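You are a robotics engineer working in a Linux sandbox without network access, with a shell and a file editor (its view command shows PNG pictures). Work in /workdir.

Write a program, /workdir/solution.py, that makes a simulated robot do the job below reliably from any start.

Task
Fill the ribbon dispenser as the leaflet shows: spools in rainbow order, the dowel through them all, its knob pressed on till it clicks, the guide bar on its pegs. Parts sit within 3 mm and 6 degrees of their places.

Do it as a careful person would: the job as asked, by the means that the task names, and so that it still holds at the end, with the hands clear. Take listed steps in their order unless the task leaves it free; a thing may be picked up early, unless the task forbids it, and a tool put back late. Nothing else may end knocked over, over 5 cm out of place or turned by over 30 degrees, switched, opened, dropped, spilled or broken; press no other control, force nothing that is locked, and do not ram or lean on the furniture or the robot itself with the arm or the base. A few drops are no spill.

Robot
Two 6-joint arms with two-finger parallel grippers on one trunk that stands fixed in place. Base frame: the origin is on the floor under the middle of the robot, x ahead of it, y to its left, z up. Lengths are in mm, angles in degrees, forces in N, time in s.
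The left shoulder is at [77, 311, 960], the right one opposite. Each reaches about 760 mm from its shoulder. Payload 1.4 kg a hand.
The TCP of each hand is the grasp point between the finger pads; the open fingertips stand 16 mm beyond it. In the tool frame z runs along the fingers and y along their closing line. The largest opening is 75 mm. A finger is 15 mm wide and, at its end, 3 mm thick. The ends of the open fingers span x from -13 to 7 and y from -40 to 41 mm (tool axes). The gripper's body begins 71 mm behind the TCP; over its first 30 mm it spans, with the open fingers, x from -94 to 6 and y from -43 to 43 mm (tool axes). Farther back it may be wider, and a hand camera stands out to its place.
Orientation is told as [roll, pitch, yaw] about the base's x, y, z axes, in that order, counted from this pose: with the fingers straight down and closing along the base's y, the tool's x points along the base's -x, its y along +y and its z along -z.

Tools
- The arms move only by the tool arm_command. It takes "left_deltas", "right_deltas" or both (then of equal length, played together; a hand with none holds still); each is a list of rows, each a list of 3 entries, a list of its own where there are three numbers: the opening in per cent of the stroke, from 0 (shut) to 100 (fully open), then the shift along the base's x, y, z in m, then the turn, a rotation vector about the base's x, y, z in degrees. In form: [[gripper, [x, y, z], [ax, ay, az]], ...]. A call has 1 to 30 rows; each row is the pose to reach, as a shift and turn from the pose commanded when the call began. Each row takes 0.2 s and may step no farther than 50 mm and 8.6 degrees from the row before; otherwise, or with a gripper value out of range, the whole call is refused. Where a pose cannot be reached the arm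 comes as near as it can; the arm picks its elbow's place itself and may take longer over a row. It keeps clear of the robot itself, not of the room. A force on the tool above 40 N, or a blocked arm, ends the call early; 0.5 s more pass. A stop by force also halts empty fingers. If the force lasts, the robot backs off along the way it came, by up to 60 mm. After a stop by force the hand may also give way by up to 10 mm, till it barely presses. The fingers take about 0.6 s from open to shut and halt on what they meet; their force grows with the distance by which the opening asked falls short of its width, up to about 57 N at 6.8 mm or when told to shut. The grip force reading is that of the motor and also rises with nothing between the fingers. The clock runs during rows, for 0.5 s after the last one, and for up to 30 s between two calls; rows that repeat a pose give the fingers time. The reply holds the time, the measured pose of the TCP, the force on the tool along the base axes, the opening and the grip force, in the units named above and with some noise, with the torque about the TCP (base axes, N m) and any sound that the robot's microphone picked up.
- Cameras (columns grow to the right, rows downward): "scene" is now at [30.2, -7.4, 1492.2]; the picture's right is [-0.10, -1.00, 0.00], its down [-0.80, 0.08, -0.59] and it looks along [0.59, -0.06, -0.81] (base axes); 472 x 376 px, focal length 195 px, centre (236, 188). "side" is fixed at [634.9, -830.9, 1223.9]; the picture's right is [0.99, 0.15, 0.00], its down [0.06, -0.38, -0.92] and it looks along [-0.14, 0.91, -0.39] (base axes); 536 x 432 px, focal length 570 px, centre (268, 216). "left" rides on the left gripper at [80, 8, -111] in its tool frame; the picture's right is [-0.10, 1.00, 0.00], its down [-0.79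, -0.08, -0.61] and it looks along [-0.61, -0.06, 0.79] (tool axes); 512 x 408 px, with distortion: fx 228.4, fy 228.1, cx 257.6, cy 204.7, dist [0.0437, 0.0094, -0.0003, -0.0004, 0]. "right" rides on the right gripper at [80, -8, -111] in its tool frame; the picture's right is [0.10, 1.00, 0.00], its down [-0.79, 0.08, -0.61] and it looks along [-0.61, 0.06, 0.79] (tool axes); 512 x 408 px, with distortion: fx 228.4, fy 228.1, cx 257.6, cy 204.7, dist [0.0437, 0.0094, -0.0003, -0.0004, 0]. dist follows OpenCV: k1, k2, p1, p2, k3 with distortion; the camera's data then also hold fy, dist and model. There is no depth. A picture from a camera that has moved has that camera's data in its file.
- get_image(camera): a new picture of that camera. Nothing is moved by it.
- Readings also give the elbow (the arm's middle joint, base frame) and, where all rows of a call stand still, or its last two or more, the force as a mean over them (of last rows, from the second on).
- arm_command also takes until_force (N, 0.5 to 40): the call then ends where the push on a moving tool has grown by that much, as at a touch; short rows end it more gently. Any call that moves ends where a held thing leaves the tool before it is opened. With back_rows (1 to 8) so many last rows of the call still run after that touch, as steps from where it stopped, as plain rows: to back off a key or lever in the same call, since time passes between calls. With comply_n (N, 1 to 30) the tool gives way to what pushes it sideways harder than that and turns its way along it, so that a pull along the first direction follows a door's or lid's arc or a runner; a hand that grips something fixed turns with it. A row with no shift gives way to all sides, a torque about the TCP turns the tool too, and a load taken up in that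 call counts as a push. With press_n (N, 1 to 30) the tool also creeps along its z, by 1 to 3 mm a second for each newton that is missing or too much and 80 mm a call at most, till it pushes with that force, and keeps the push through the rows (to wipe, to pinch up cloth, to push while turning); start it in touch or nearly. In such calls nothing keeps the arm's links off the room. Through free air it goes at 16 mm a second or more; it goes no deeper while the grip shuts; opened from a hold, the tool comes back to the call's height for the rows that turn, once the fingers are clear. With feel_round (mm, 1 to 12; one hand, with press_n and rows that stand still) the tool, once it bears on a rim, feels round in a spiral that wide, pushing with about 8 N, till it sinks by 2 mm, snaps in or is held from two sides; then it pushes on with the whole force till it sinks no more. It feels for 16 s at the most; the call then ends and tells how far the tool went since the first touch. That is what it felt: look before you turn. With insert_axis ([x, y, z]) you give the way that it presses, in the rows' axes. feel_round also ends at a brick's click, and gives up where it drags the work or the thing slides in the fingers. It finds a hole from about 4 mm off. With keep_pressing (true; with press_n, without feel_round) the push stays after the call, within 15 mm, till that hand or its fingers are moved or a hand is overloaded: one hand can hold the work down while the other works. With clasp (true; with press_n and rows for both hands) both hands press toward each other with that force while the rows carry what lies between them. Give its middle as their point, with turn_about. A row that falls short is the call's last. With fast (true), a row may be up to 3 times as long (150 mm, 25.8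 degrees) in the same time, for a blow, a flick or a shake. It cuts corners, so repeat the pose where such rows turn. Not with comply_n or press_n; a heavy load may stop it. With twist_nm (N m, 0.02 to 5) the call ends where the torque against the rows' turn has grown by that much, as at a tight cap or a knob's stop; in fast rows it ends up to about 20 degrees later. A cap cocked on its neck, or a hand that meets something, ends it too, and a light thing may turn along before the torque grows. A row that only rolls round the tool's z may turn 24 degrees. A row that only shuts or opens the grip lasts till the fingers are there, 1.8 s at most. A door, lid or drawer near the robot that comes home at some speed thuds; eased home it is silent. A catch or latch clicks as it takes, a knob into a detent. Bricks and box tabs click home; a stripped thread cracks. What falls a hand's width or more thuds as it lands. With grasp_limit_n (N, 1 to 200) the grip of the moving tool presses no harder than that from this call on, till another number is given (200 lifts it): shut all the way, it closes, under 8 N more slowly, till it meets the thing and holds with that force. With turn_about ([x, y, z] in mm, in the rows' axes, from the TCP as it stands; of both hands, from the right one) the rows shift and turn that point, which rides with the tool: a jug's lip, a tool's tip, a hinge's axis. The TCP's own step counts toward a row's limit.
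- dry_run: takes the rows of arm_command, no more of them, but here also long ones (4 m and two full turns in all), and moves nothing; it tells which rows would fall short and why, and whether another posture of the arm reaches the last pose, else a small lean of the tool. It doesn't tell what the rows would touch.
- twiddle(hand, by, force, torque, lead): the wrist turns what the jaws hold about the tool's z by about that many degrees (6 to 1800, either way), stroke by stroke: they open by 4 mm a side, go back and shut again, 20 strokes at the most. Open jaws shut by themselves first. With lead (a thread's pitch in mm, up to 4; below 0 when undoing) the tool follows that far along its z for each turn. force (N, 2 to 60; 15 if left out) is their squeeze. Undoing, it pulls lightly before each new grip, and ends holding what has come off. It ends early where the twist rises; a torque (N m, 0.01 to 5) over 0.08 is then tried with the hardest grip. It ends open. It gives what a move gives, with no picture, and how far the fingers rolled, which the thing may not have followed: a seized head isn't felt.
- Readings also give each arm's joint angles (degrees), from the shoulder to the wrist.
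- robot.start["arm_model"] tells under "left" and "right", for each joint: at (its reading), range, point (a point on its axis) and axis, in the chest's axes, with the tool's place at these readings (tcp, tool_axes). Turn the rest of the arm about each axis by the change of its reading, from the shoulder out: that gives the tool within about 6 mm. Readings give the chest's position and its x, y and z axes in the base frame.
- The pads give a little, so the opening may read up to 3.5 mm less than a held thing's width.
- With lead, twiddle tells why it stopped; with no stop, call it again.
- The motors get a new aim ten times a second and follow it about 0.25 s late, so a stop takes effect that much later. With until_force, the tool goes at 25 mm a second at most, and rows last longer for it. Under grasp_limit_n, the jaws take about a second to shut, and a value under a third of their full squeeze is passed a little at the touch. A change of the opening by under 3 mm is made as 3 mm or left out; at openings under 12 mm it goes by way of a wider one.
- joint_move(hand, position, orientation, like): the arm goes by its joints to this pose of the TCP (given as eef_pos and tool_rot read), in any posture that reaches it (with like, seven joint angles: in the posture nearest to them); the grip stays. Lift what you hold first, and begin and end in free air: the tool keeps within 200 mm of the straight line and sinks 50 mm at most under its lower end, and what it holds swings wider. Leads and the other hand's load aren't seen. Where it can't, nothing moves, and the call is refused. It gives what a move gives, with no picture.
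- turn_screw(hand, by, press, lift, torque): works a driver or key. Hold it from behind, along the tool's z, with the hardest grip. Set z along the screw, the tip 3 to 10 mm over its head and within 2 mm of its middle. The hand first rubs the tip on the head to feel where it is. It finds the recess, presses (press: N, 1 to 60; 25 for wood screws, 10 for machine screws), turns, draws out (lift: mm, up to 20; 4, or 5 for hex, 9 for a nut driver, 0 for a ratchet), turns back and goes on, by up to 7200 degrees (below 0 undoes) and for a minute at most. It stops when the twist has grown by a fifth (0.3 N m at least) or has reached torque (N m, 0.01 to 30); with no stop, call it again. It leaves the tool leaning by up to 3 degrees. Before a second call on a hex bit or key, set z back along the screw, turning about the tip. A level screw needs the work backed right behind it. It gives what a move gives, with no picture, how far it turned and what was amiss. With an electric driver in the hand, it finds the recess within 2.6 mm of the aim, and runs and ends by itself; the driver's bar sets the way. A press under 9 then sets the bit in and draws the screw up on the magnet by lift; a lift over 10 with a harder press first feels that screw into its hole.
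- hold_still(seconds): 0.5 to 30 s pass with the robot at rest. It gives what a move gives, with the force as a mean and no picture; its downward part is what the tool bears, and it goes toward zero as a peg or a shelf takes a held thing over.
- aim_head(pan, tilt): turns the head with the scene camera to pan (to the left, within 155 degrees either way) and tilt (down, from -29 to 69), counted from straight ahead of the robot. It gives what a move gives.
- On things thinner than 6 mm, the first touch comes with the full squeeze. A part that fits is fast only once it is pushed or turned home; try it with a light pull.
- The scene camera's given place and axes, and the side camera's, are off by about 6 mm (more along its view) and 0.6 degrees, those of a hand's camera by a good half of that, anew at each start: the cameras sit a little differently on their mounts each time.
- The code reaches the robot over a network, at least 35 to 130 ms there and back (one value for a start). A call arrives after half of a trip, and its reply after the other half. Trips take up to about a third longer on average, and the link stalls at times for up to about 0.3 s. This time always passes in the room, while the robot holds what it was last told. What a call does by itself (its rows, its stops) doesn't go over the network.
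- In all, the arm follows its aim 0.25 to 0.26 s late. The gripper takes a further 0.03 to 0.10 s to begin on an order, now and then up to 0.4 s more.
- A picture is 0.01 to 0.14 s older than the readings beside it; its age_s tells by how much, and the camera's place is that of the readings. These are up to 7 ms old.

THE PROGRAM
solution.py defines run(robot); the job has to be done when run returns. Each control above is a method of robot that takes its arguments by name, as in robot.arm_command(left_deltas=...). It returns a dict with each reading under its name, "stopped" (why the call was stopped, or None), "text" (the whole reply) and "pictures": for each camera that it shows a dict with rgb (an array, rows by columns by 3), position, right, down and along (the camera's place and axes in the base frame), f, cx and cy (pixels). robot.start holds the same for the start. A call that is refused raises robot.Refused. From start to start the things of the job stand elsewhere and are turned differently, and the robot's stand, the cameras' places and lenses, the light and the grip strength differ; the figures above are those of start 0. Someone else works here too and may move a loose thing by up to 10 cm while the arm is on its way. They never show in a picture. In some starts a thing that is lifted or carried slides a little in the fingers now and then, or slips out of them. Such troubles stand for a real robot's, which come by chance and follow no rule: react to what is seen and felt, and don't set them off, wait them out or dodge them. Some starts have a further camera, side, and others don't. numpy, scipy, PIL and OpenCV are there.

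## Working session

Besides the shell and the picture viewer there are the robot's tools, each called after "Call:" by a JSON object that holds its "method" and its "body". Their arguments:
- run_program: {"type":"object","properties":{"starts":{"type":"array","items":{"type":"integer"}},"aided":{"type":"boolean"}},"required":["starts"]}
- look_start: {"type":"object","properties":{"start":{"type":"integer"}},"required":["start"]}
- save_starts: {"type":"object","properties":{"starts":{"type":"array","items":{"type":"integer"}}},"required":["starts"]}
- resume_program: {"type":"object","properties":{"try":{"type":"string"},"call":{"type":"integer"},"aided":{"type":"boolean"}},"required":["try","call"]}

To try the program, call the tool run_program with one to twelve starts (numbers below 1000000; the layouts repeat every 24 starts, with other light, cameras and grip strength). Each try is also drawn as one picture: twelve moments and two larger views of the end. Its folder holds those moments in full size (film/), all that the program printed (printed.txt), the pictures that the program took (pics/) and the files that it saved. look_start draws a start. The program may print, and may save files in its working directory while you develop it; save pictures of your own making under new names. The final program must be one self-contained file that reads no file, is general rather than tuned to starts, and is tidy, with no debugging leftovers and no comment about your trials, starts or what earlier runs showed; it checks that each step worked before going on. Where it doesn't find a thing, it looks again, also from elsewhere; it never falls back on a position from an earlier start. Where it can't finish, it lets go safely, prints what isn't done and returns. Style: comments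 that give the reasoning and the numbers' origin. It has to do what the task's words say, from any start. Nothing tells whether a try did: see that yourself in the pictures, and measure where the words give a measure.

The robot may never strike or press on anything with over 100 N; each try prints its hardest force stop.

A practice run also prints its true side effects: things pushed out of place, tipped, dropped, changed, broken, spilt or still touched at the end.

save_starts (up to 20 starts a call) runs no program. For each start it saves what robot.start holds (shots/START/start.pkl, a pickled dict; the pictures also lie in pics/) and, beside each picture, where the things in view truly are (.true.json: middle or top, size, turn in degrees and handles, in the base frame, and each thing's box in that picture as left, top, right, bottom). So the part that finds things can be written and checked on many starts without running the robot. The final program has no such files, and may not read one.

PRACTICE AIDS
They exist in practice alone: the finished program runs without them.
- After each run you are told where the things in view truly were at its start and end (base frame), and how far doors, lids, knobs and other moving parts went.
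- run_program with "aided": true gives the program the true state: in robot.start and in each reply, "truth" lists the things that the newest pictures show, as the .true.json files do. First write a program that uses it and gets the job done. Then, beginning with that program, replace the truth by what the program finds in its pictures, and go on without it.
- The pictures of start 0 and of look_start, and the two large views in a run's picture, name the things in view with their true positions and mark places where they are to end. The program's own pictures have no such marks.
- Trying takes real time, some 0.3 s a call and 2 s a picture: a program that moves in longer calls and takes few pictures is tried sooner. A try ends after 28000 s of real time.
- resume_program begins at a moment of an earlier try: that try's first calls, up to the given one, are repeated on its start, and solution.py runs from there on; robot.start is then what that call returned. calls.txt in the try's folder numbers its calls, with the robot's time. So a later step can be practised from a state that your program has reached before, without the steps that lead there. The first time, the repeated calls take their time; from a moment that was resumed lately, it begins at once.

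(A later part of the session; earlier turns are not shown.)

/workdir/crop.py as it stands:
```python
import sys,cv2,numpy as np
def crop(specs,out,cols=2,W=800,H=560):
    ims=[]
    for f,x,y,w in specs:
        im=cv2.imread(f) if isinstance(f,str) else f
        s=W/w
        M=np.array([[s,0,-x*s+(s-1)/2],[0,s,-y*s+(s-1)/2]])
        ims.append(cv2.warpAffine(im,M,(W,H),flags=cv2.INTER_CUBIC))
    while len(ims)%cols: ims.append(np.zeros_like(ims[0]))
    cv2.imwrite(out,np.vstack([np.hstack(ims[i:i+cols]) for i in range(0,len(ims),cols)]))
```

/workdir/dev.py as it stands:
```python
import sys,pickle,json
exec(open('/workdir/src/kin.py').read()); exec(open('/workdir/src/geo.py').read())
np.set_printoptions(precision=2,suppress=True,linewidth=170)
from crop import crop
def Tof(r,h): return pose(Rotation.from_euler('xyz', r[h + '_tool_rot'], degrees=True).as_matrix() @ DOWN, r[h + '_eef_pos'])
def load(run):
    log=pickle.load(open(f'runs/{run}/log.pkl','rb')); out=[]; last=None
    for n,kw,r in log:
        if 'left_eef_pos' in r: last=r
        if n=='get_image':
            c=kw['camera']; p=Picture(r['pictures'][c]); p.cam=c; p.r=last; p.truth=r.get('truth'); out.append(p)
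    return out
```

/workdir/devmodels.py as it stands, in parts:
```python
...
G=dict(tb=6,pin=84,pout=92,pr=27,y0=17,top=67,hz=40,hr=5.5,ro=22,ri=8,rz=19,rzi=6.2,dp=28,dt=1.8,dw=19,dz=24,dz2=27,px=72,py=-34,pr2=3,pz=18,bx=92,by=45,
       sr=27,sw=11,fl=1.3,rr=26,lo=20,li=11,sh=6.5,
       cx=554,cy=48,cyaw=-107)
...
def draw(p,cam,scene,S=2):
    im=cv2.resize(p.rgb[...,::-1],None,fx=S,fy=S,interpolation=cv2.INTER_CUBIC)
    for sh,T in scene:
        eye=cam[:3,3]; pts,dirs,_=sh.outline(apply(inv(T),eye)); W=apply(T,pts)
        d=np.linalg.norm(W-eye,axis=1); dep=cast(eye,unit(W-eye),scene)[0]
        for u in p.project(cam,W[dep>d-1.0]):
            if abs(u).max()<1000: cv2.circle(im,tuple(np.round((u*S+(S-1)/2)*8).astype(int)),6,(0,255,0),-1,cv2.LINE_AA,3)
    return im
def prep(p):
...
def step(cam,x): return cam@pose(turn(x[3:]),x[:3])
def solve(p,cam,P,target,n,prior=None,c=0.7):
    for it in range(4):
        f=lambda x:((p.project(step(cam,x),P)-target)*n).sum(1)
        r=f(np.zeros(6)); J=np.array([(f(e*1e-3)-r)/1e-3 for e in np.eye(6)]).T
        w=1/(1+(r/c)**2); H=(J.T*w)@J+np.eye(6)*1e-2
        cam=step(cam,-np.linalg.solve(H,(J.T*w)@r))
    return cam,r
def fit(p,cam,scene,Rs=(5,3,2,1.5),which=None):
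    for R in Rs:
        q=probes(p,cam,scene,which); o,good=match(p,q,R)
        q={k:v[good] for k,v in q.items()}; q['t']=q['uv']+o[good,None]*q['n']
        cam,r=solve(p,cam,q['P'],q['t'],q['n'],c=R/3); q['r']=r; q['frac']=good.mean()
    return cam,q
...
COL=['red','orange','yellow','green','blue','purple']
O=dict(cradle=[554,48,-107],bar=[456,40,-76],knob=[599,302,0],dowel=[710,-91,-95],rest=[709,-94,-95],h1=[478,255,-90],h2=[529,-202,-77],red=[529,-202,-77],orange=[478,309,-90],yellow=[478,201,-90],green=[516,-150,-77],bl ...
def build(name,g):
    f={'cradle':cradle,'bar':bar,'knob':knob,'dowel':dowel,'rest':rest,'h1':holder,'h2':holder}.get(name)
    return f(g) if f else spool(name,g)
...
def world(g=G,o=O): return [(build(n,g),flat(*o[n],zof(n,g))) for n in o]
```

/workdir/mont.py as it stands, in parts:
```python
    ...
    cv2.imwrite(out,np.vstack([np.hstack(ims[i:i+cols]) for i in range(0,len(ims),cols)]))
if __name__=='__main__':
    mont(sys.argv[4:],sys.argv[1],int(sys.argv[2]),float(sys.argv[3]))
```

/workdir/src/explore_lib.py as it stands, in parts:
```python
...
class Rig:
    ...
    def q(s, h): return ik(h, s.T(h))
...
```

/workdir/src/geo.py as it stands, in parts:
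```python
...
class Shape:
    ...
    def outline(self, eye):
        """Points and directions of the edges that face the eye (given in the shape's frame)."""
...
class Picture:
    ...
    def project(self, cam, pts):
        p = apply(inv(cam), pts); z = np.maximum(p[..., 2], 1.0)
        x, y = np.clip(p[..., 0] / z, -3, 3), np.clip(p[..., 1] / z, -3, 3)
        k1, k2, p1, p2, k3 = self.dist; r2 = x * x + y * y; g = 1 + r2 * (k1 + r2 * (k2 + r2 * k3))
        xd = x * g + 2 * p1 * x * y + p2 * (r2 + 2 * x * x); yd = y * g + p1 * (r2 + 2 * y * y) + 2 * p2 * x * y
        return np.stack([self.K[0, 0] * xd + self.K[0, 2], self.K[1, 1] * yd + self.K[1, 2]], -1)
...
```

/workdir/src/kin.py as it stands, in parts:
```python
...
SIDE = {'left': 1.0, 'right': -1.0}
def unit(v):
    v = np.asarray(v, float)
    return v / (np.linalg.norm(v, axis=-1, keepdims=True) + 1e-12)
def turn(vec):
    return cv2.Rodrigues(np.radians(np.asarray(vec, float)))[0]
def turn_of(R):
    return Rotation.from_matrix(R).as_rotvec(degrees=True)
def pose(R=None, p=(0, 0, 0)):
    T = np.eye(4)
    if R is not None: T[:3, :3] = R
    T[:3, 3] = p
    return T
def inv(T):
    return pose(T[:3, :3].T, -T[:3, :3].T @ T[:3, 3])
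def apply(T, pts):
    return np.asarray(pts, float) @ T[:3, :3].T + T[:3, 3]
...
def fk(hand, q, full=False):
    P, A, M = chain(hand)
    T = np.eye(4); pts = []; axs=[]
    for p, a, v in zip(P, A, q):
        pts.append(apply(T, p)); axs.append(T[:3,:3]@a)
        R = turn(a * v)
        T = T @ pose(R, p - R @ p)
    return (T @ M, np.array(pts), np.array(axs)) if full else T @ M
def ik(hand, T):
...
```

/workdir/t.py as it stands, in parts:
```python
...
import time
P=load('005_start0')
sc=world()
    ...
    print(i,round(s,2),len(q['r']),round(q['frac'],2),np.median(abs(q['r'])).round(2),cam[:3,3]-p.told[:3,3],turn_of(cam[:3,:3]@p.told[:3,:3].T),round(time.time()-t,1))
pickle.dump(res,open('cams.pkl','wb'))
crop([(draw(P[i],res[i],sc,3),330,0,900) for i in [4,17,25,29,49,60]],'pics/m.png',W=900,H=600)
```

View /workdir/pics/m.png

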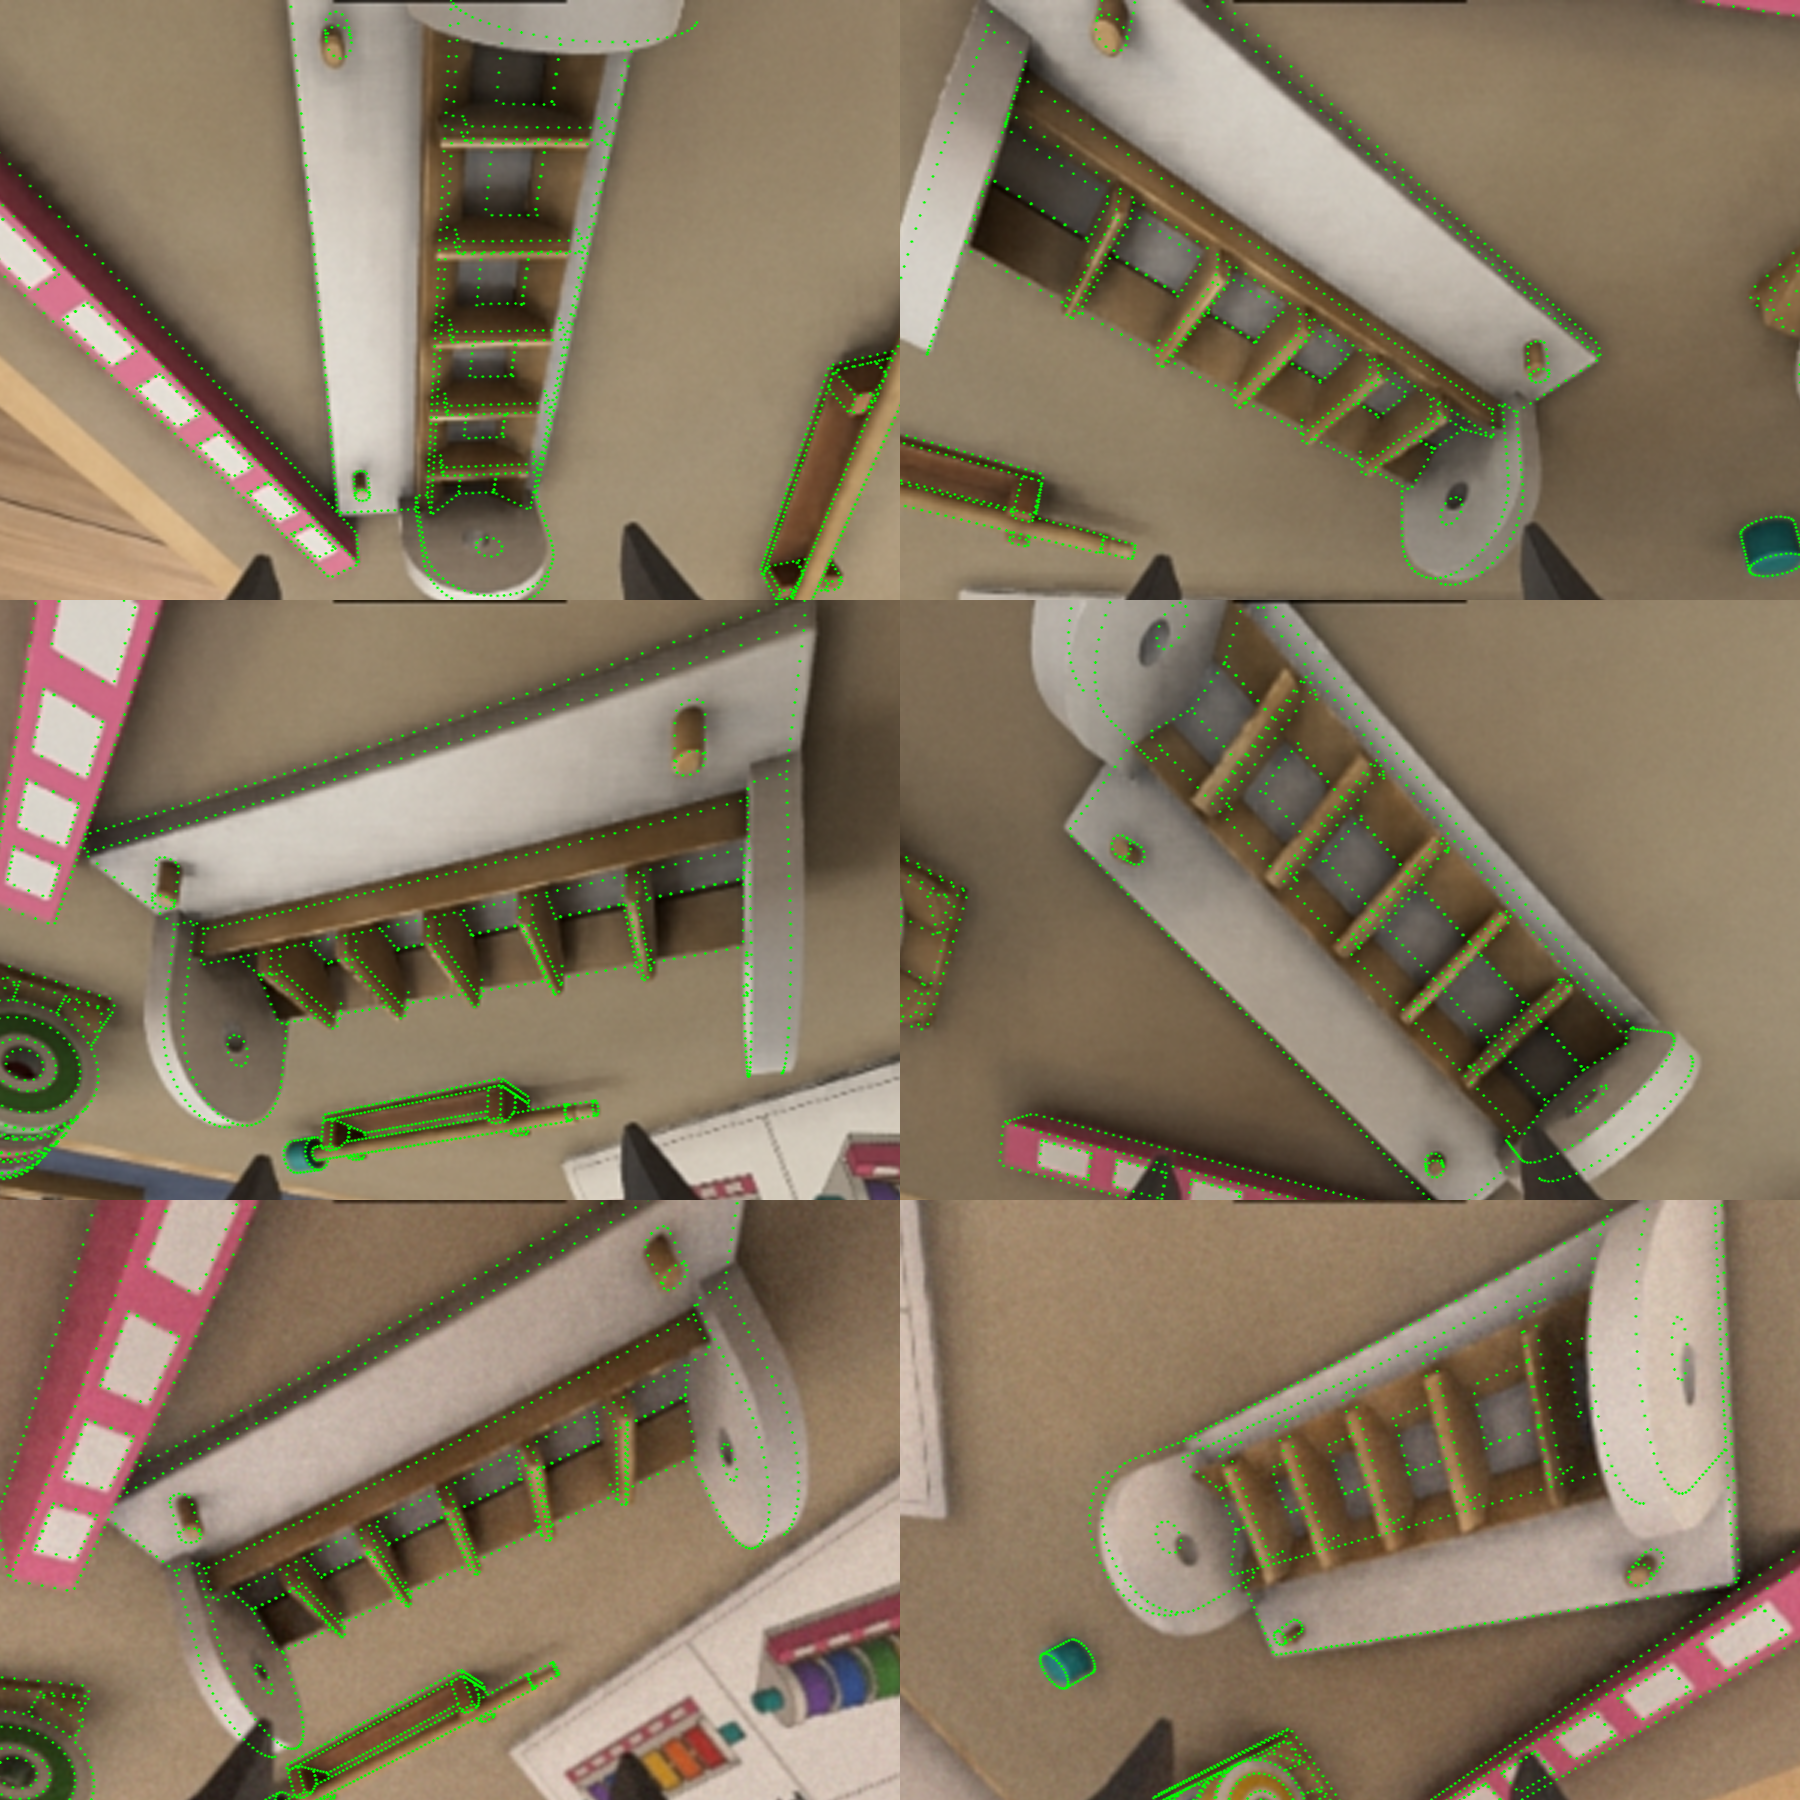

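```bash
cd /workdir && cat > ba.py <<'E'
from devmodels import *
import devmodels,time
def run_ba(P,cams,g,o,Rs,fixed=(),verbose=True):
    keys=[k for k in g if k not in ('cx','cy','cyaw')+tuple(fixed)]; names=list(o); ng=len(keys); N=ng+3*len(names)
    g0=dict(g);o0={k:np.array(v,float) for k,v in O.items()}
    for R in Rs:
        sc=world(g,o); pert={}
        for k,n in enumerate(names):
            if n in COL and n!='red': pert[n]=pert['red']; continue
            pert[n]=[]
            for j,key in enumerate(keys):
                s=build(n,{**g,key:g[key]+1e-5})
                if len(s.rims)!=len(sc[k][0].rims) or len(s.tubes)!=len(sc[k][0].tubes): continue
                if not np.array_equal(s.rims,sc[k][0].rims) or not np.array_equal(s.tubes,sc[k][0].tubes): s.rims=np.array(s.rims); pert[n].append((j,s))
        H=np.zeros((N,N));b=np.zeros(N); allr=[];fr=[]
        for i,cam in cams.items():
            p=P[i]; cam,q=fit(p,cam,sc,(R,)); cams[i]=cam; m=len(q['r']); r=q['r']
            f=lambda c,X:((p.project(c,X)-q['t'])*q['n']).sum(1)
            r=f(cam,q['P']); Jc=np.array([(f(step(cam,e*1e-3),q['P'])-r)/1e-3 for e in np.eye(6)]).T
            JP=np.array([(f(cam,q['P']+e*1e-3)-r)/1e-3 for e in np.eye(3)]).T; J=np.zeros((m,N))
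            for k,n in enumerate(names):
                s=np.flatnonzero(q['own']==k)
                if not len(s): continue
                sh,T=sc[k]; eye=apply(inv(T),cam[:3,3]); X,_,ids=sh.outline(eye); look=np.searchsorted(ids,q['id'][s]).clip(0,len(ids)-1)
                okk=ids[look]==q['id'][s]
                J[s,ng+3*k:ng+3*k+2]=JP[s,:2]; J[s,ng+3*k+2]=(JP[s]*np.cross([0,0,np.pi/180],q['P'][s]-T[:3,3])).sum(1)
                zk='sz' if n in COL else 'dzz' if n=='dowel' else None
                if zk in keys: J[s,keys.index(zk)]=JP[s,2]
                for j,s2 in pert[n]:
                    X2,_,id2=s2.outline(eye)
                    if len(id2)==len(ids): J[s,j]=(JP[s]*(((X2-X)[look]/1e-5)@T[:3,:3].T)).sum(1)*okk
            w=1/(1+(r/(R/3))**2); A=(Jc.T*w)@Jc+1e-3*np.eye(6); B=(Jc.T*w)@J
            H+=(J.T*w)@J-B.T@np.linalg.solve(A,B); b+=(J.T*w)@r-B.T@np.linalg.solve(A,(Jc.T*w)@r); allr.append(r); fr.append(q['frac'])
        for k,n in enumerate(names):
            sl=slice(ng+3*k,ng+3*k+3); wt=np.array([20,20,20.])*(0.01 if n in('rest','knob') else 1); H[sl,sl]+=np.diag(wt); b[sl]+=wt*(np.array(o[n])-o0[n])
        d=-np.linalg.solve(H+np.eye(N)*3,b)*1.3
        for j,k in enumerate(keys): g[k]+=d[j]
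        for k,n in enumerate(names): o[n]=np.array(o[n])+d[ng+3*k:ng+3*k+3]
        print(R,np.median(abs(np.concatenate(allr))).round(3),np.mean(fr).round(3),flush=True)
    print({k:round(float(v),2) for k,v in g.items()}); print({k:np.round(v,2).tolist() for k,v in o.items()})
if __name__=='__main__':
    P=load('005_start0'); [prep(p) for p in P]; cams=pickle.load(open('cams.pkl','rb'))
    g={k:v+0.0137 for k,v in G.items()}; g.update(pr=30.01,y0=13.01,hz=37.01,hr=5.01,ri=10.01,ro=23.01,dw=18.01,pin=83.01); o=dict(O)
    run_ba(P,cams,g,o,[5,5,4,4,3,3,2,2,2,1.5,1.5],fixed=('bl',))
    pickle.dump((cams,g,o),open('ba.pkl','wb')); sc=world(g,o)
    crop([(draw(P[i],cams[i],sc,3),330,0,900) for i in [4,17,25,29,49,60]],'pics/m.png',W=900,H=600)
E
time python3 ba.py
```

```text
5 0.505 0.777
5 0.241 0.812
4 0.213 0.825
4 0.2 0.827
3 0.19 0.824
3 0.184 0.822
2 0.172 0.811
2 0.165 0.808
2 0.164 0.808
1.5 0.155 0.792
1.5 0.153 0.791
{'tb': 7.35, 'pin': 82.07, 'pout': 92.14, 'pr': 29.99, 'y0': 11.01, 'top': 66.51, 'hz': 36.59, 'hr': 5.36, 'ro': 22.81, 'ri': 9.86, 'rz': 19.27, 'rzi': 9.13, 'dp': 28.01, 'dt': 1.97, 'dw': 20.13, 'dz': 25.58, 'dz2': 27.99, 'px': 70.13, 'py': -34.94, 'pr2': 2.98, 'pz': 16.99, 'bx': 91.86, 'by': 44.63, 'sr': 27.07, 'sw': 11.17, 'fl': 1.58, 'rr': 25.97, 'lo': 20.66, 'li': 12.13, 'sh': 7.13, 'cx': 554.01, 'cy': 48.01, 'cyaw': -106.99, 'bl': 92.01, 'bw': 7.97, 'bh': 19.3, 'lp': 28.06, 'lx': 9.14, 'ly': 5.15, 'kr': 10.54, 'kh': 17.75, 'dr': 4.51, 'dh': 18.07, 'dhr': 10.31, 'dl': 214.58, 'sl': 10.8, 'spr': 3.34, 'hl': 78.14, 'hw': 25.88, 'hb': 2.08, 'hro': 22.37, 'hri': 6.81, 'hrz': 17.45, 'hl2': 78.13, 'rl': 64.88, 'rw': 15.94, 'rb': 4.63, 'rx': 60.08, 'rt': 4.9, 'rh': 20.91, 'rv': 5.63, 'dzz': 18.49, 'sz': 33.35}
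{'cradle': [554.04, 48.27, -106.58], 'bar': [456.32, 39.97, -76.07], 'knob': [600.05, 302.15, 0.0], 'dowel': [710.25, -90.56, -95.02], 'rest': [709.58, -93.79, -95.02], 'h1': [477.91, 254.84, -89.91], 'h2': [528.61, -202.28, -76.7], 'red': [528.63, -202.39, -76.83], 'orange': [478.07, 309.13, -90.0], 'yellow': [478.06, 200.94, -89.98], 'green': [515.98, -149.92, -76.86], 'blue': [478.07, 255.05, -89.99], 'purple': [541.04, -255.06, -76.66]}
real	4m17.387s
user	5m22.316s
sys	0m0.905s
```

View /workdir/pics/m.png

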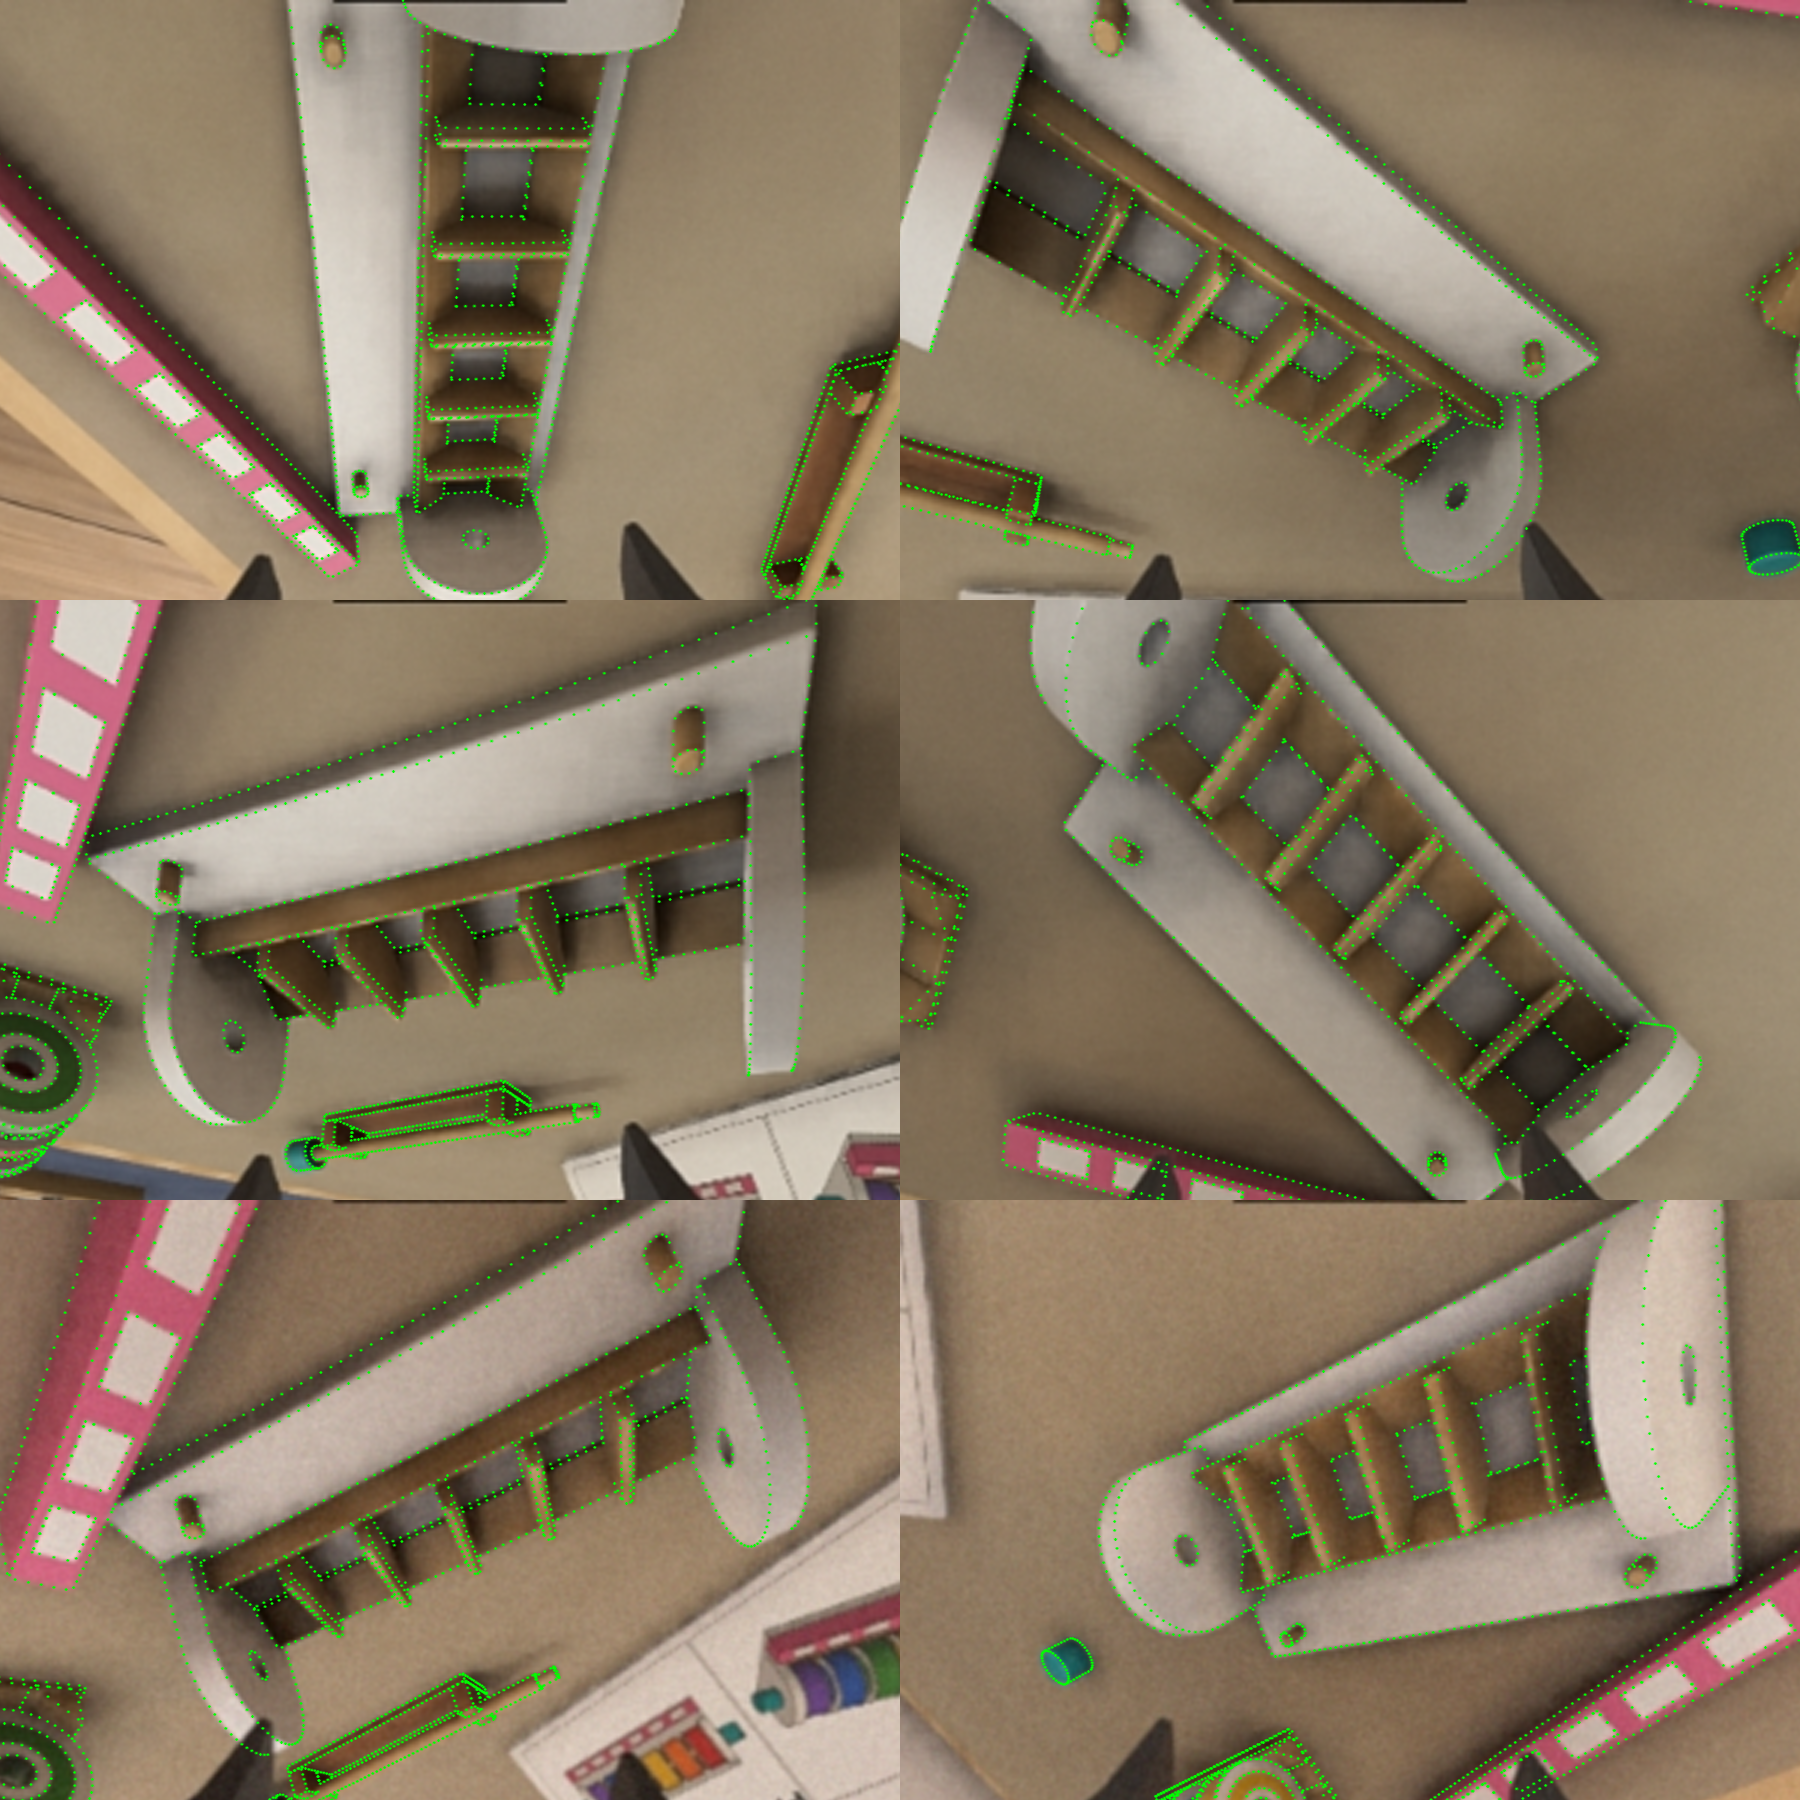

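```bash
cd /workdir && cat >> devmodels.py <<'E'
G.update(tb=8,pin=82,pout=92,pr=30,y0=11,top=67.2,hz=37.2,hr=5.35,ro=22.85,ri=9.9,rz=19.9,rzi=9.7,dp=28,dt=2,dw=20.1,dz=26.2,dz2=28.6,px=70,py=-35,pr2=3,pz=17.6,bx=92,by=44.8,
 sr=27,sw=11.1,fl=1.55,rr=26,lo=20.65,li=12.1,sh=7.1,bl=92,bw=8,bh=20,lp=28,lx=9.1,ly=5.1,kr=10.8,kh=19.3,dr=4.5,dh=19,dhr=10.7,dl=215,sl=11.5,spr=3.4,hl=78,hw=26,hb=3,hro=22.4,hri=6.8,hrz=18,hl2=78,rl=65,rw=16,rb=5,rx=60,rt=5,rh=21.6,rv=6,dzz=19.1,sz=34)
_pr=probes
def probes(p,cam,scene,which=None):
    q=_pr(p,cam,scene,which)
    if q is None: return q
    k=q['P'][:,2]>740.5
    return {a:b[k] for a,b in q.items()}
E
cat > t.py <<'E'
from ba import *
import devmodels
P=load('005_start0'); [prep(p) for p in P]; cams,g,o=pickle.load(open('ba.pkl','rb'))
g={k:v+0.00137 for k,v in G.items()}
run_ba(P,cams,g,o,[2,1.5,1.5],fixed=('bl','bh','sz','tb'))
pickle.dump((cams,g,o),open('ba2.pkl','wb'))
E
python3 t.py
cat > armfit.py <<'E'
from dev import *
from scipy.optimize import least_squares
def MOUNT(h):
    s=SIDE[h]; R=np.array([[-0.098*s,0.9952,0],[-0.7868,-0.0774*s,-0.6123],[-0.6094,-0.0601*s,0.7906]]).T
    return pose(Rotation.from_matrix(R).as_matrix(),[80.3,8*s,-111.1])
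def st(x): return pose(turn(x[3:6]),x[:3])
def torques(h,q):
    T,pts,ax=fk(h,q,True)
    masses=[(apply(T,[-35,0,-100]),0.9,6),(pts[4],0.4,4),(pts[3],0.5,3),((pts[3]+pts[2])/2,0.5,3),(pts[2],0.6,2),((pts[1]+pts[2])/2,0.9,2)]
    return np.array([sum(np.cross(p-pts[j],[0,0,-9.81*m])@ax[j] for p,m,k in masses if j<k) for j in range(6)])/1000
if __name__=='__main__':
  P=load('005_start0'); cams,g,o=pickle.load(open('ba2.pkl','rb'))
  for h in SIDE:
    I=[i for i in cams if P[i].cam==h]
    Q=[ik(h,P[i].told@inv(MOUNT(h))) for i in I]; TQ=[torques(h,q) for q in Q]
    for mode in range(3):
        def res(x):
            out=[]
            for i,q,tq in zip(I,Q,TQ):
                dq=x[:6]+(x[12:18]*tq if mode>0 else 0)+(x[18:24]*np.tanh(tq/0.05) if mode>1 else 0)
                C=fk(h,q+dq)@MOUNT(h)@st(x[6:12]); E=inv(C@inv(MOUNT(h)))@cams[i]@inv(MOUNT(h))
                out.append(np.r_[E[:3,3],turn_of(E[:3,:3])*4])
            return np.r_[np.ravel(out),x[:6]*0.3,x[6:9]*0.2,x[9:12]*2,x[12:]*0.3]
        r=least_squares(res,np.zeros(24),loss='soft_l1'); e=r.fun[:6*len(I)].reshape(-1,6)/[1,1,1,4,4,4]
        print(h,mode,'rms',np.sqrt((e**2).mean(0)),'\n   off',r.x[:6],'mount',r.x[6:12],'\n   k',r.x[12:18],'bl',r.x[18:])
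    print(np.c_[I,Q,e][::2])
E
python3 armfit.py
```

```text
2 0.166 0.799
1.5 0.142 0.79
1.5 0.141 0.788
{'tb': 8.0, 'pin': 82.05, 'pout': 92.12, 'pr': 29.97, 'y0': 11.14, 'top': 67.17, 'hz': 37.26, 'hr': 5.36, 'ro': 22.78, 'ri': 9.86, 'rz': 19.98, 'rzi': 9.85, 'dp': 28.01, 'dt': 1.97, 'dw': 20.17, 'dz': 26.21, 'dz2': 28.58, 'px': 70.11, 'py': -34.78, 'pr2': 2.97, 'pz': 17.68, 'bx': 91.76, 'by': 44.77, 'sr': 27.08, 'sw': 11.17, 'fl': 1.58, 'rr': 26.02, 'lo': 20.67, 'li': 12.13, 'sh': 7.13, 'cx': 554.0, 'cy': 48.0, 'cyaw': -107.0, 'bl': 92.0, 'bw': 7.94, 'bh': 20.0, 'lp': 28.06, 'lx': 9.14, 'ly': 5.15, 'kr': 10.57, 'kh': 18.39, 'dr': 4.49, 'dh': 18.15, 'dhr': 10.34, 'dl': 214.62, 'sl': 10.9, 'spr': 3.3, 'hl': 77.6, 'hw': 26.03, 'hb': 2.9, 'hro': 22.46, 'hri': 6.8, 'hrz': 17.84, 'hl2': 78.28, 'rl': 64.73, 'rw': 15.76, 'rb': 5.22, 'rx': 60.14, 'rt': 4.94, 'rh': 21.57, 'rv': 5.87, 'dzz': 19.07, 'sz': 34.0}
{'cradle': [553.88, 48.25, -106.58], 'bar': [456.34, 39.89, -76.07], 'knob': [600.03, 302.04, 0.0], 'dowel': [710.26, -90.6, -95.0], 'rest': [709.73, -93.92, -95.03], 'h1': [477.98, 255.08, -89.95], 'h2': [528.74, -202.1, -76.75], 'red': [528.6, -202.43, -76.84], 'orange': [478.06, 309.12, -89.98], 'yellow': [478.06, 200.88, -89.98], 'green': [515.98, -149.96, -76.88], 'blue': [478.05, 255.0, -89.97], 'purple': [541.02, -255.12, -76.65]}
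left 0 rms [2.31 1.44 1.44 0.25 0.23 0.17] 
   off [-0.76  1.73 -2.13  2.79 -0.79 -1.37] mount [-0.48 -2.63 -0.1  -0.07  0.16  0.17] 
   k [0. 0. 0. 0. 0. 0.] bl [0. 0. 0. 0. 0. 0.]
left 1 rms [1.78 1.27 1.38 0.23 0.23 0.18] 
   off [-0.79  1.79 -3.08  2.59 -0.82 -1.39] mount [-0.79 -3.03  0.14 -0.07  0.1   0.14] 
   k [ 0.   -0.01  0.15  0.7  -0.96  1.82] bl [0. 0. 0. 0. 0. 0.]
left 2 rms [1.61 1.33 1.44 0.22 0.23 0.17] 
   off [-0.79  0.95 -1.25  2.43 -0.8  -1.38] mount [-0.77 -2.8  -0.04 -0.06  0.1   0.13] 
   k [-0.   -0.01  0.04  0.58 -0.58  0.31] bl [-0.    0.95 -1.25  0.23 -0.09  0.12]
[[  0.    -2.42  24.24  89.73  56.25  69.14 -61.28  -1.98  -0.45   0.46  -0.13  -0.21  -0.25]
 [  2.    29.52  52.68  50.94  61.61  81.59 -73.28   0.83   1.3    0.03   0.07   0.09  -0.21]
 [  4.    27.2   57.84  37.27  71.97  78.85 -70.08  -1.73   1.15   0.47   0.13   0.31   0.04]
 [  6.    30.63  50.16  50.73  67.76  84.77 -88.91   0.2   -0.19   1.03   0.14   0.04  -0.16]
 [  8.    25.9   30.14  90.17  35.61  75.67 -94.87  -1.03  -1.51   0.65   0.12   0.05   0.21]
 [ 10.    35.19  48.21  59.65  51.11  96.58 -43.95   0.37   0.86   1.34   0.1   -0.12   0.06]
 [ 12.     9.57  56.13  50.62  73.82  91.49 -14.87  -1.77  -1.17  -1.89   0.14   0.17  -0.33]
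 [ 16.    29.69  35.66  76.06  42.78 105.13  61.91  -1.62  -0.33   1.19   0.03   0.05  -0.1 ]
 [ 18.    40.14  55.4   48.7   60.8  126.13  55.66  -0.58  -1.76   2.33   0.07  -0.17   0.08]
 [ 20.    48.28  56.27  51.54  67.08 140.17  86.57  -0.2    0.19   4.21  -0.    -0.21  -0.05]
 [ 22.    -4.12  30.73  94.13  54.92  89.4  107.93   2.94  -0.02  -1.35  -0.08   0.02  -0.14]
 [ 24.    24.61  27.87 100.94  24.4   73.28  -6.29   2.33   2.38  -0.37  -0.32  -0.04  -0.07]
 [ 26.    26.14  22.6  115.79  -6.87  89.66   3.31   1.45   1.23  -0.4    0.32  -0.47   0.12]
 [ 28.    47.37  35.38  90.65  27.37 118.79 -54.11   3.04  -1.82   3.28  -0.    -0.4    0.25]
 [ 30.    44.06  43.1   70.96  53.7  111.23  19.21   1.66   0.86   2.86  -0.21  -0.12   0.22]
 [ 32.    22.26  37.55  95.57  11.07  87.72 109.14   0.48  -0.18  -0.8   -0.15  -0.01   0.13]
 [ 34.    22.25  37.54  95.64  11.02  87.78 109.35   0.5   -0.36  -0.81  -0.13  -0.01   0.11]
 [ 36.    22.28  37.5   95.72  11.    87.8  109.38   0.28  -0.66  -0.66  -0.14  -0.02   0.11]]
right 0 rms [1.76 1.1  1.57 0.33 0.29 0.21] 
   off [ 0.33  0.21 -0.27  0.3   0.6  -3.96] mount [ 0.06 -1.8  -0.83 -0.16 -0.2  -0.24] 
   k [0. 0. 0. 0. 0. 0.] bl [0. 0. 0. 0. 0. 0.]
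right 1 rms [1.81 1.14 1.44 0.31 0.26 0.2 ] 
   off [ 0.33 -0.54  0.93  0.06  0.59 -3.96] mount [ 0.05 -2.09 -0.37 -0.15 -0.18 -0.23] 
   k [-0.    0.06 -0.22  0.47 -0.08  0.52] bl [0. 0. 0. 0. 0. 0.]
right 2 rms [1.84 1.12 1.45 0.31 0.26 0.2 ] 
   off [ 0.33 -0.26  0.53 -0.02  0.59 -3.96] mount [ 0.05 -2.   -0.52 -0.14 -0.19 -0.23] 
   k [-0.    0.06 -0.24  0.43 -0.4  -0.31] bl [-0.   -0.26  0.53  0.11  0.07  0.06]
[[ 37.    21.38  58.05  55.32  28.46  85.96 -64.05   0.96  -0.78  -1.51   0.13   0.09   0.09]
 [ 39.    18.45  72.07  29.17  37.94  80.92 -38.52  -7.05  -0.57   5.63  -1.54   1.21   0.91]
 [ 41.    39.43  58.58  42.4   52.48  94.55 -19.95  -0.68  -0.13   0.41  -0.04   0.2   -0.05]
 [ 47.    27.56  39.07  82.49  26.62  85.11  61.87   0.14  -0.57  -0.11   0.12  -0.01   0.04]
 [ 50.    40.36  58.84  34.34  69.17 111.7   81.63   2.7    2.22  -1.04   0.16   0.18  -0.05]
 [ 52.    19.19  51.74  63.71  47.08  69.74  97.46   2.57  -0.35  -0.27  -0.04  -0.19  -0.11]
 [ 54.   -15.88  58.79  56.32  69.68  50.    43.23   3.41   1.48  -1.19  -0.28   0.05  -0.06]
 [ 57.    15.22   3.83 139.07  -9.17  86.23 -55.06  -0.46   1.24  -1.46   0.32  -0.2    0.06]
 [ 59.    41.19  35.99  87.58  27.14  89.7  -97.94  -1.79  -0.13   0.5    0.03   0.    -0.16]
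 [ 61.    41.64  52.73  57.23  47.33  90.41 -77.82   0.96  -0.22   0.6    0.03   0.15   0.14]
 [ 63.    46.89  67.31  29.51  67.98 102.02 -81.01   0.81  -1.15   0.77  -0.04   0.03   0.21]
 [ 65.    54.71  45.65  78.42  30.54 119.41 -81.61  -0.51   0.24   2.25  -0.21   0.1   -0.17]
 [ 67.    23.42  50.72  51.5   71.42 100.06 -44.97  -2.7    1.82  -1.55  -0.08  -0.19  -0.01]
 [ 70.    32.81  47.14  79.21  18.19  94.13 117.42  -0.16   0.13  -0.11  -0.01  -0.04   0.03]
 [ 72.    32.77  47.15  79.19  18.24  93.94 117.51   0.21  -0.1    0.1    0.    -0.08  -0.06]]
```

```bash
cd /workdir && cat > t.py <<'E'
from armfit import *
P=load('005_start0'); cams,g,o=pickle.load(open('ba2.pkl','rb'))
def twist(a,p): return np.r_[np.cross(p,a)*np.pi/180,a]
for h in SIDE:
    I=[i for i in cams if P[i].cam==h and i not in (39,) and not 32<i<37 and not 69<i<74]
    rows=[];Y=[]
    for i in I:
        T=P[i].told@inv(MOUNT(h)); q=ik(h,T); _,pts,ax=fk(h,q,True); tq=torques(h,q); c=T[:3,3]
        Tt=cams[i]@inv(MOUNT(h))
        # direction of last motion
        Y.append(np.r_[Tt[:3,3]-c,turn_of(Tt[:3,:3]@T[:3,:3].T)])
        J=np.array([twist(a,p-c) for a,p in zip(ax,pts)]); C=P[i].told
        F={'off':J,'mount':np.array([np.r_[e,0,0,0] for e in C[:3,:3].T]+[twist(e,C[:3,3]-c) for e in C[:3,:3].T]),
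           'base':np.array([np.r_[e,0,0,0] for e in np.eye(3)]+[twist(e,pts[0]-c) for e in np.eye(3)[:2]]),
           'len':np.array([np.r_[unit(pts[k+1]-pts[k]),0,0,0] for k in range(4)]),
           'side':np.array([np.r_[ax[1],0,0,0]]),
           'sag':(J*tq[:,None])[1:],'back':(J*np.tanh(tq/0.03)[:,None])[3:],
           'gain':J*np.radians(q-[20,45,60,50,90,0])[:,None],
           'sin':np.vstack([J*np.sin(np.radians(q))[:,None],J*np.cos(np.radians(q))[:,None]]),
           'sin2':np.vstack([J*np.sin(2*np.radians(q))[:,None],J*np.cos(2*np.radians(q))[:,None]]),
           'tilt':np.array([twist(np.cross(ax[j],ax[k]) if abs(ax[j]@ax[k])<.9 else unit(pts[k]-pts[j]),pts[k]-c) for j,k in zip(range(5),range(1,6))])}
        prev=ik(h,P[i-1].told@inv(MOUNT(h))) if i and P[i-1].cam==h else q
        F['dir']=J*np.tanh((q-prev)/1)[:,None]
        rows.append(F)
    Y=np.array(Y)
    # exact part first
    Q=[ik(h,P[i].told@inv(MOUNT(h))) for i in I]
    def res(x):
        out=[]
        for i,q in zip(I,Q):
            T=fk(h,q+x[:6])@MOUNT(h)@st(x[6:12])@inv(MOUNT(h)); Tt=cams[i]@inv(MOUNT(h))
            out.append(np.r_[Tt[:3,3]-T[:3,3],turn_of(Tt[:3,:3]@T[:3,:3].T)*4])
        return np.r_[np.ravel(out),x*0.1]
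    r=least_squares(res,np.zeros(12)); Y=r.fun[:-12].reshape(-1,6); W=np.array([1,1,1,4,4,4])
    for ks in [[],['base'],['len','side'],['sag'],['back'],['gain'],['sin'],['sin2'],['tilt'],['dir'],['base','gain'],['base','sin'],['base','sag'],['base','sag','dir'],['base','len','side'],['base','len','side','gain','sag']]:
        A=np.array([(np.vstack([F[k] for k in ['off','mount']+ks])*W).T for F in rows]); n=A.shape[2]
        def so(A,Y): A=A.reshape(-1,n); return np.linalg.solve(A.T@A+0.05*np.eye(n),A.T@Y.ravel())
        e=np.array([Y[k]-A[k]@so(np.delete(A,k,0),np.delete(Y,k,0)) for k in range(len(Y))])/W
        print(h,ks,'loo',np.sqrt((e**2).mean(0)),so(A,Y)[12:] if n<25 else '')
E
python3 t.py
```

```text
left [] loo [2.07 2.17 1.57 0.22 0.3  0.21] []
left ['base'] loo [0.76 1.06 0.44 0.14 0.14 0.13] [ 8.78  3.29 -1.21  0.53 -0.9 ]
left ['len', 'side'] loo [1.25 1.78 1.41 0.19 0.27 0.21] [ 0.96  0.55  2.2  -7.01  0.63]
left ['sag'] loo [1.41 1.96 1.52 0.29 0.23 0.22] [-0.02  0.26  0.73 -0.91  0.64]
left ['back'] loo [1.71 1.94 1.64 0.25 0.23 0.23] [ 0.45 -0.18  0.02]
left ['gain'] loo [1.31 1.42 1.42 0.26 0.28 0.33] [-0.79  0.24  0.44 -0.16  0.2  -0.04]
left ['sin'] loo [1.28 1.44 1.56 0.24 0.27 0.34] [-0.31  1.21 -0.95  0.95 -0.37 -0.06  1.4   1.13 -0.7   1.43 -0.13 -0.01]
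left ['sin2'] loo [1.3  1.47 1.59 0.24 0.27 0.35] [-0.08  0.49 -0.31  0.46 -0.04 -0.07  0.57  0.07  0.22  0.24  0.13 -0.  ]
left ['tilt'] loo [2.09 2.21 1.61 0.2  0.26 0.16] [ 0.17  0.51  0.25  0.04 -0.21]
left ['dir'] loo [1.82 1.78 1.39 0.22 0.33 0.22] [-0.17  0.04  0.18  0.   -0.02 -0.02]
left ['base', 'gain'] loo [0.77 1.07 0.43 0.09 0.14 0.14] [ 8.95  3.42 -2.26  0.36 -1.2  -0.08  0.15 -0.06 -0.26 -0.39 -0.02]
left ['base', 'sin'] loo [0.79 1.11 0.5  0.07 0.13 0.14] 
left ['base', 'sag'] loo [0.76 1.02 0.43 0.09 0.12 0.13] [ 8.98  3.26 -2.    0.28 -1.32  0.04 -0.01  0.39  0.9   1.18]
left ['base', 'sag', 'dir'] loo [0.41 0.5  0.39 0.08 0.13 0.07] 
left ['base', 'len', 'side'] loo [0.75 1.08 0.44 0.14 0.14 0.13] [ 8.83  2.81 -3.16  0.52 -0.89 -1.21  0.84  0.09 -1.1   0.61]
left ['base', 'len', 'side', 'gain', 'sag'] loo [0.72 1.05 0.46 0.09 0.11 0.14] 
right [] loo [1.24 1.58 1.12 0.21 0.18 0.15] []
right ['base'] loo [0.8  1.17 0.48 0.12 0.12 0.15] [-0.24  3.65  1.26 -0.23 -0.53]
right ['len', 'side'] loo [1.06 1.42 1.09 0.15 0.15 0.13] [-1.72  2.17  0.91 -0.37  4.29]
right ['sag'] loo [1.15 1.58 1.32 0.2  0.18 0.16] [ 0.05 -0.23  0.42 -0.19  0.12]
right ['back'] loo [1.25 1.62 1.13 0.21 0.18 0.15] [ 0.08 -0.02  0.  ]
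right ['gain'] loo [0.95 1.49 1.24 0.19 0.23 0.19] [-0.32  0.52  0.38  0.11  0.03  0.01]
right ['sin'] loo [0.99 1.58 1.09 0.19 0.2  0.17] [-0.26  2.02 -0.91  0.88  0.88  0.    0.19  1.59 -0.61  1.07  0.02  0.05]
right ['sin2'] loo [1.05 1.63 1.07 0.2  0.16 0.18] [-0.11  0.77 -0.37  0.36  0.03 -0.05  0.13 -0.14  0.23  0.12 -0.21  0.03]
right ['tilt'] loo [1.27 1.57 1.09 0.24 0.13 0.18] [ 0.83  0.2   0.34 -0.24 -0.23]
right ['dir'] loo [1.01 0.94 1.11 0.18 0.19 0.14] [-0.15 -0.02  0.04  0.01  0.04 -0.02]
right ['base', 'gain'] loo [0.81 1.16 0.39 0.09 0.12 0.14] [ 0.11  3.91 -0.66 -0.15 -0.72 -0.16  0.14 -0.07 -0.15 -0.33 -0.03]
right ['base', 'sin'] loo [0.81 1.25 0.36 0.09 0.1  0.15] 
right ['base', 'sag'] loo [0.76 1.16 0.44 0.09 0.09 0.15] [ 0.39  3.92 -1.13 -0.12 -0.82  0.05 -0.06  0.32  0.73  1.44]
right ['base', 'sag', 'dir'] loo [0.41 0.54 0.37 0.08 0.11 0.09] 
right ['base', 'len', 'side'] loo [0.81 1.17 0.38 0.12 0.12 0.15] [ 1.49  4.05  0.51 -0.26 -0.46 -2.65  0.48  0.3   0.22  1.09]
right ['base', 'len', 'side', 'gain', 'sag'] loo [0.8  1.19 0.38 0.1  0.09 0.14] 
```

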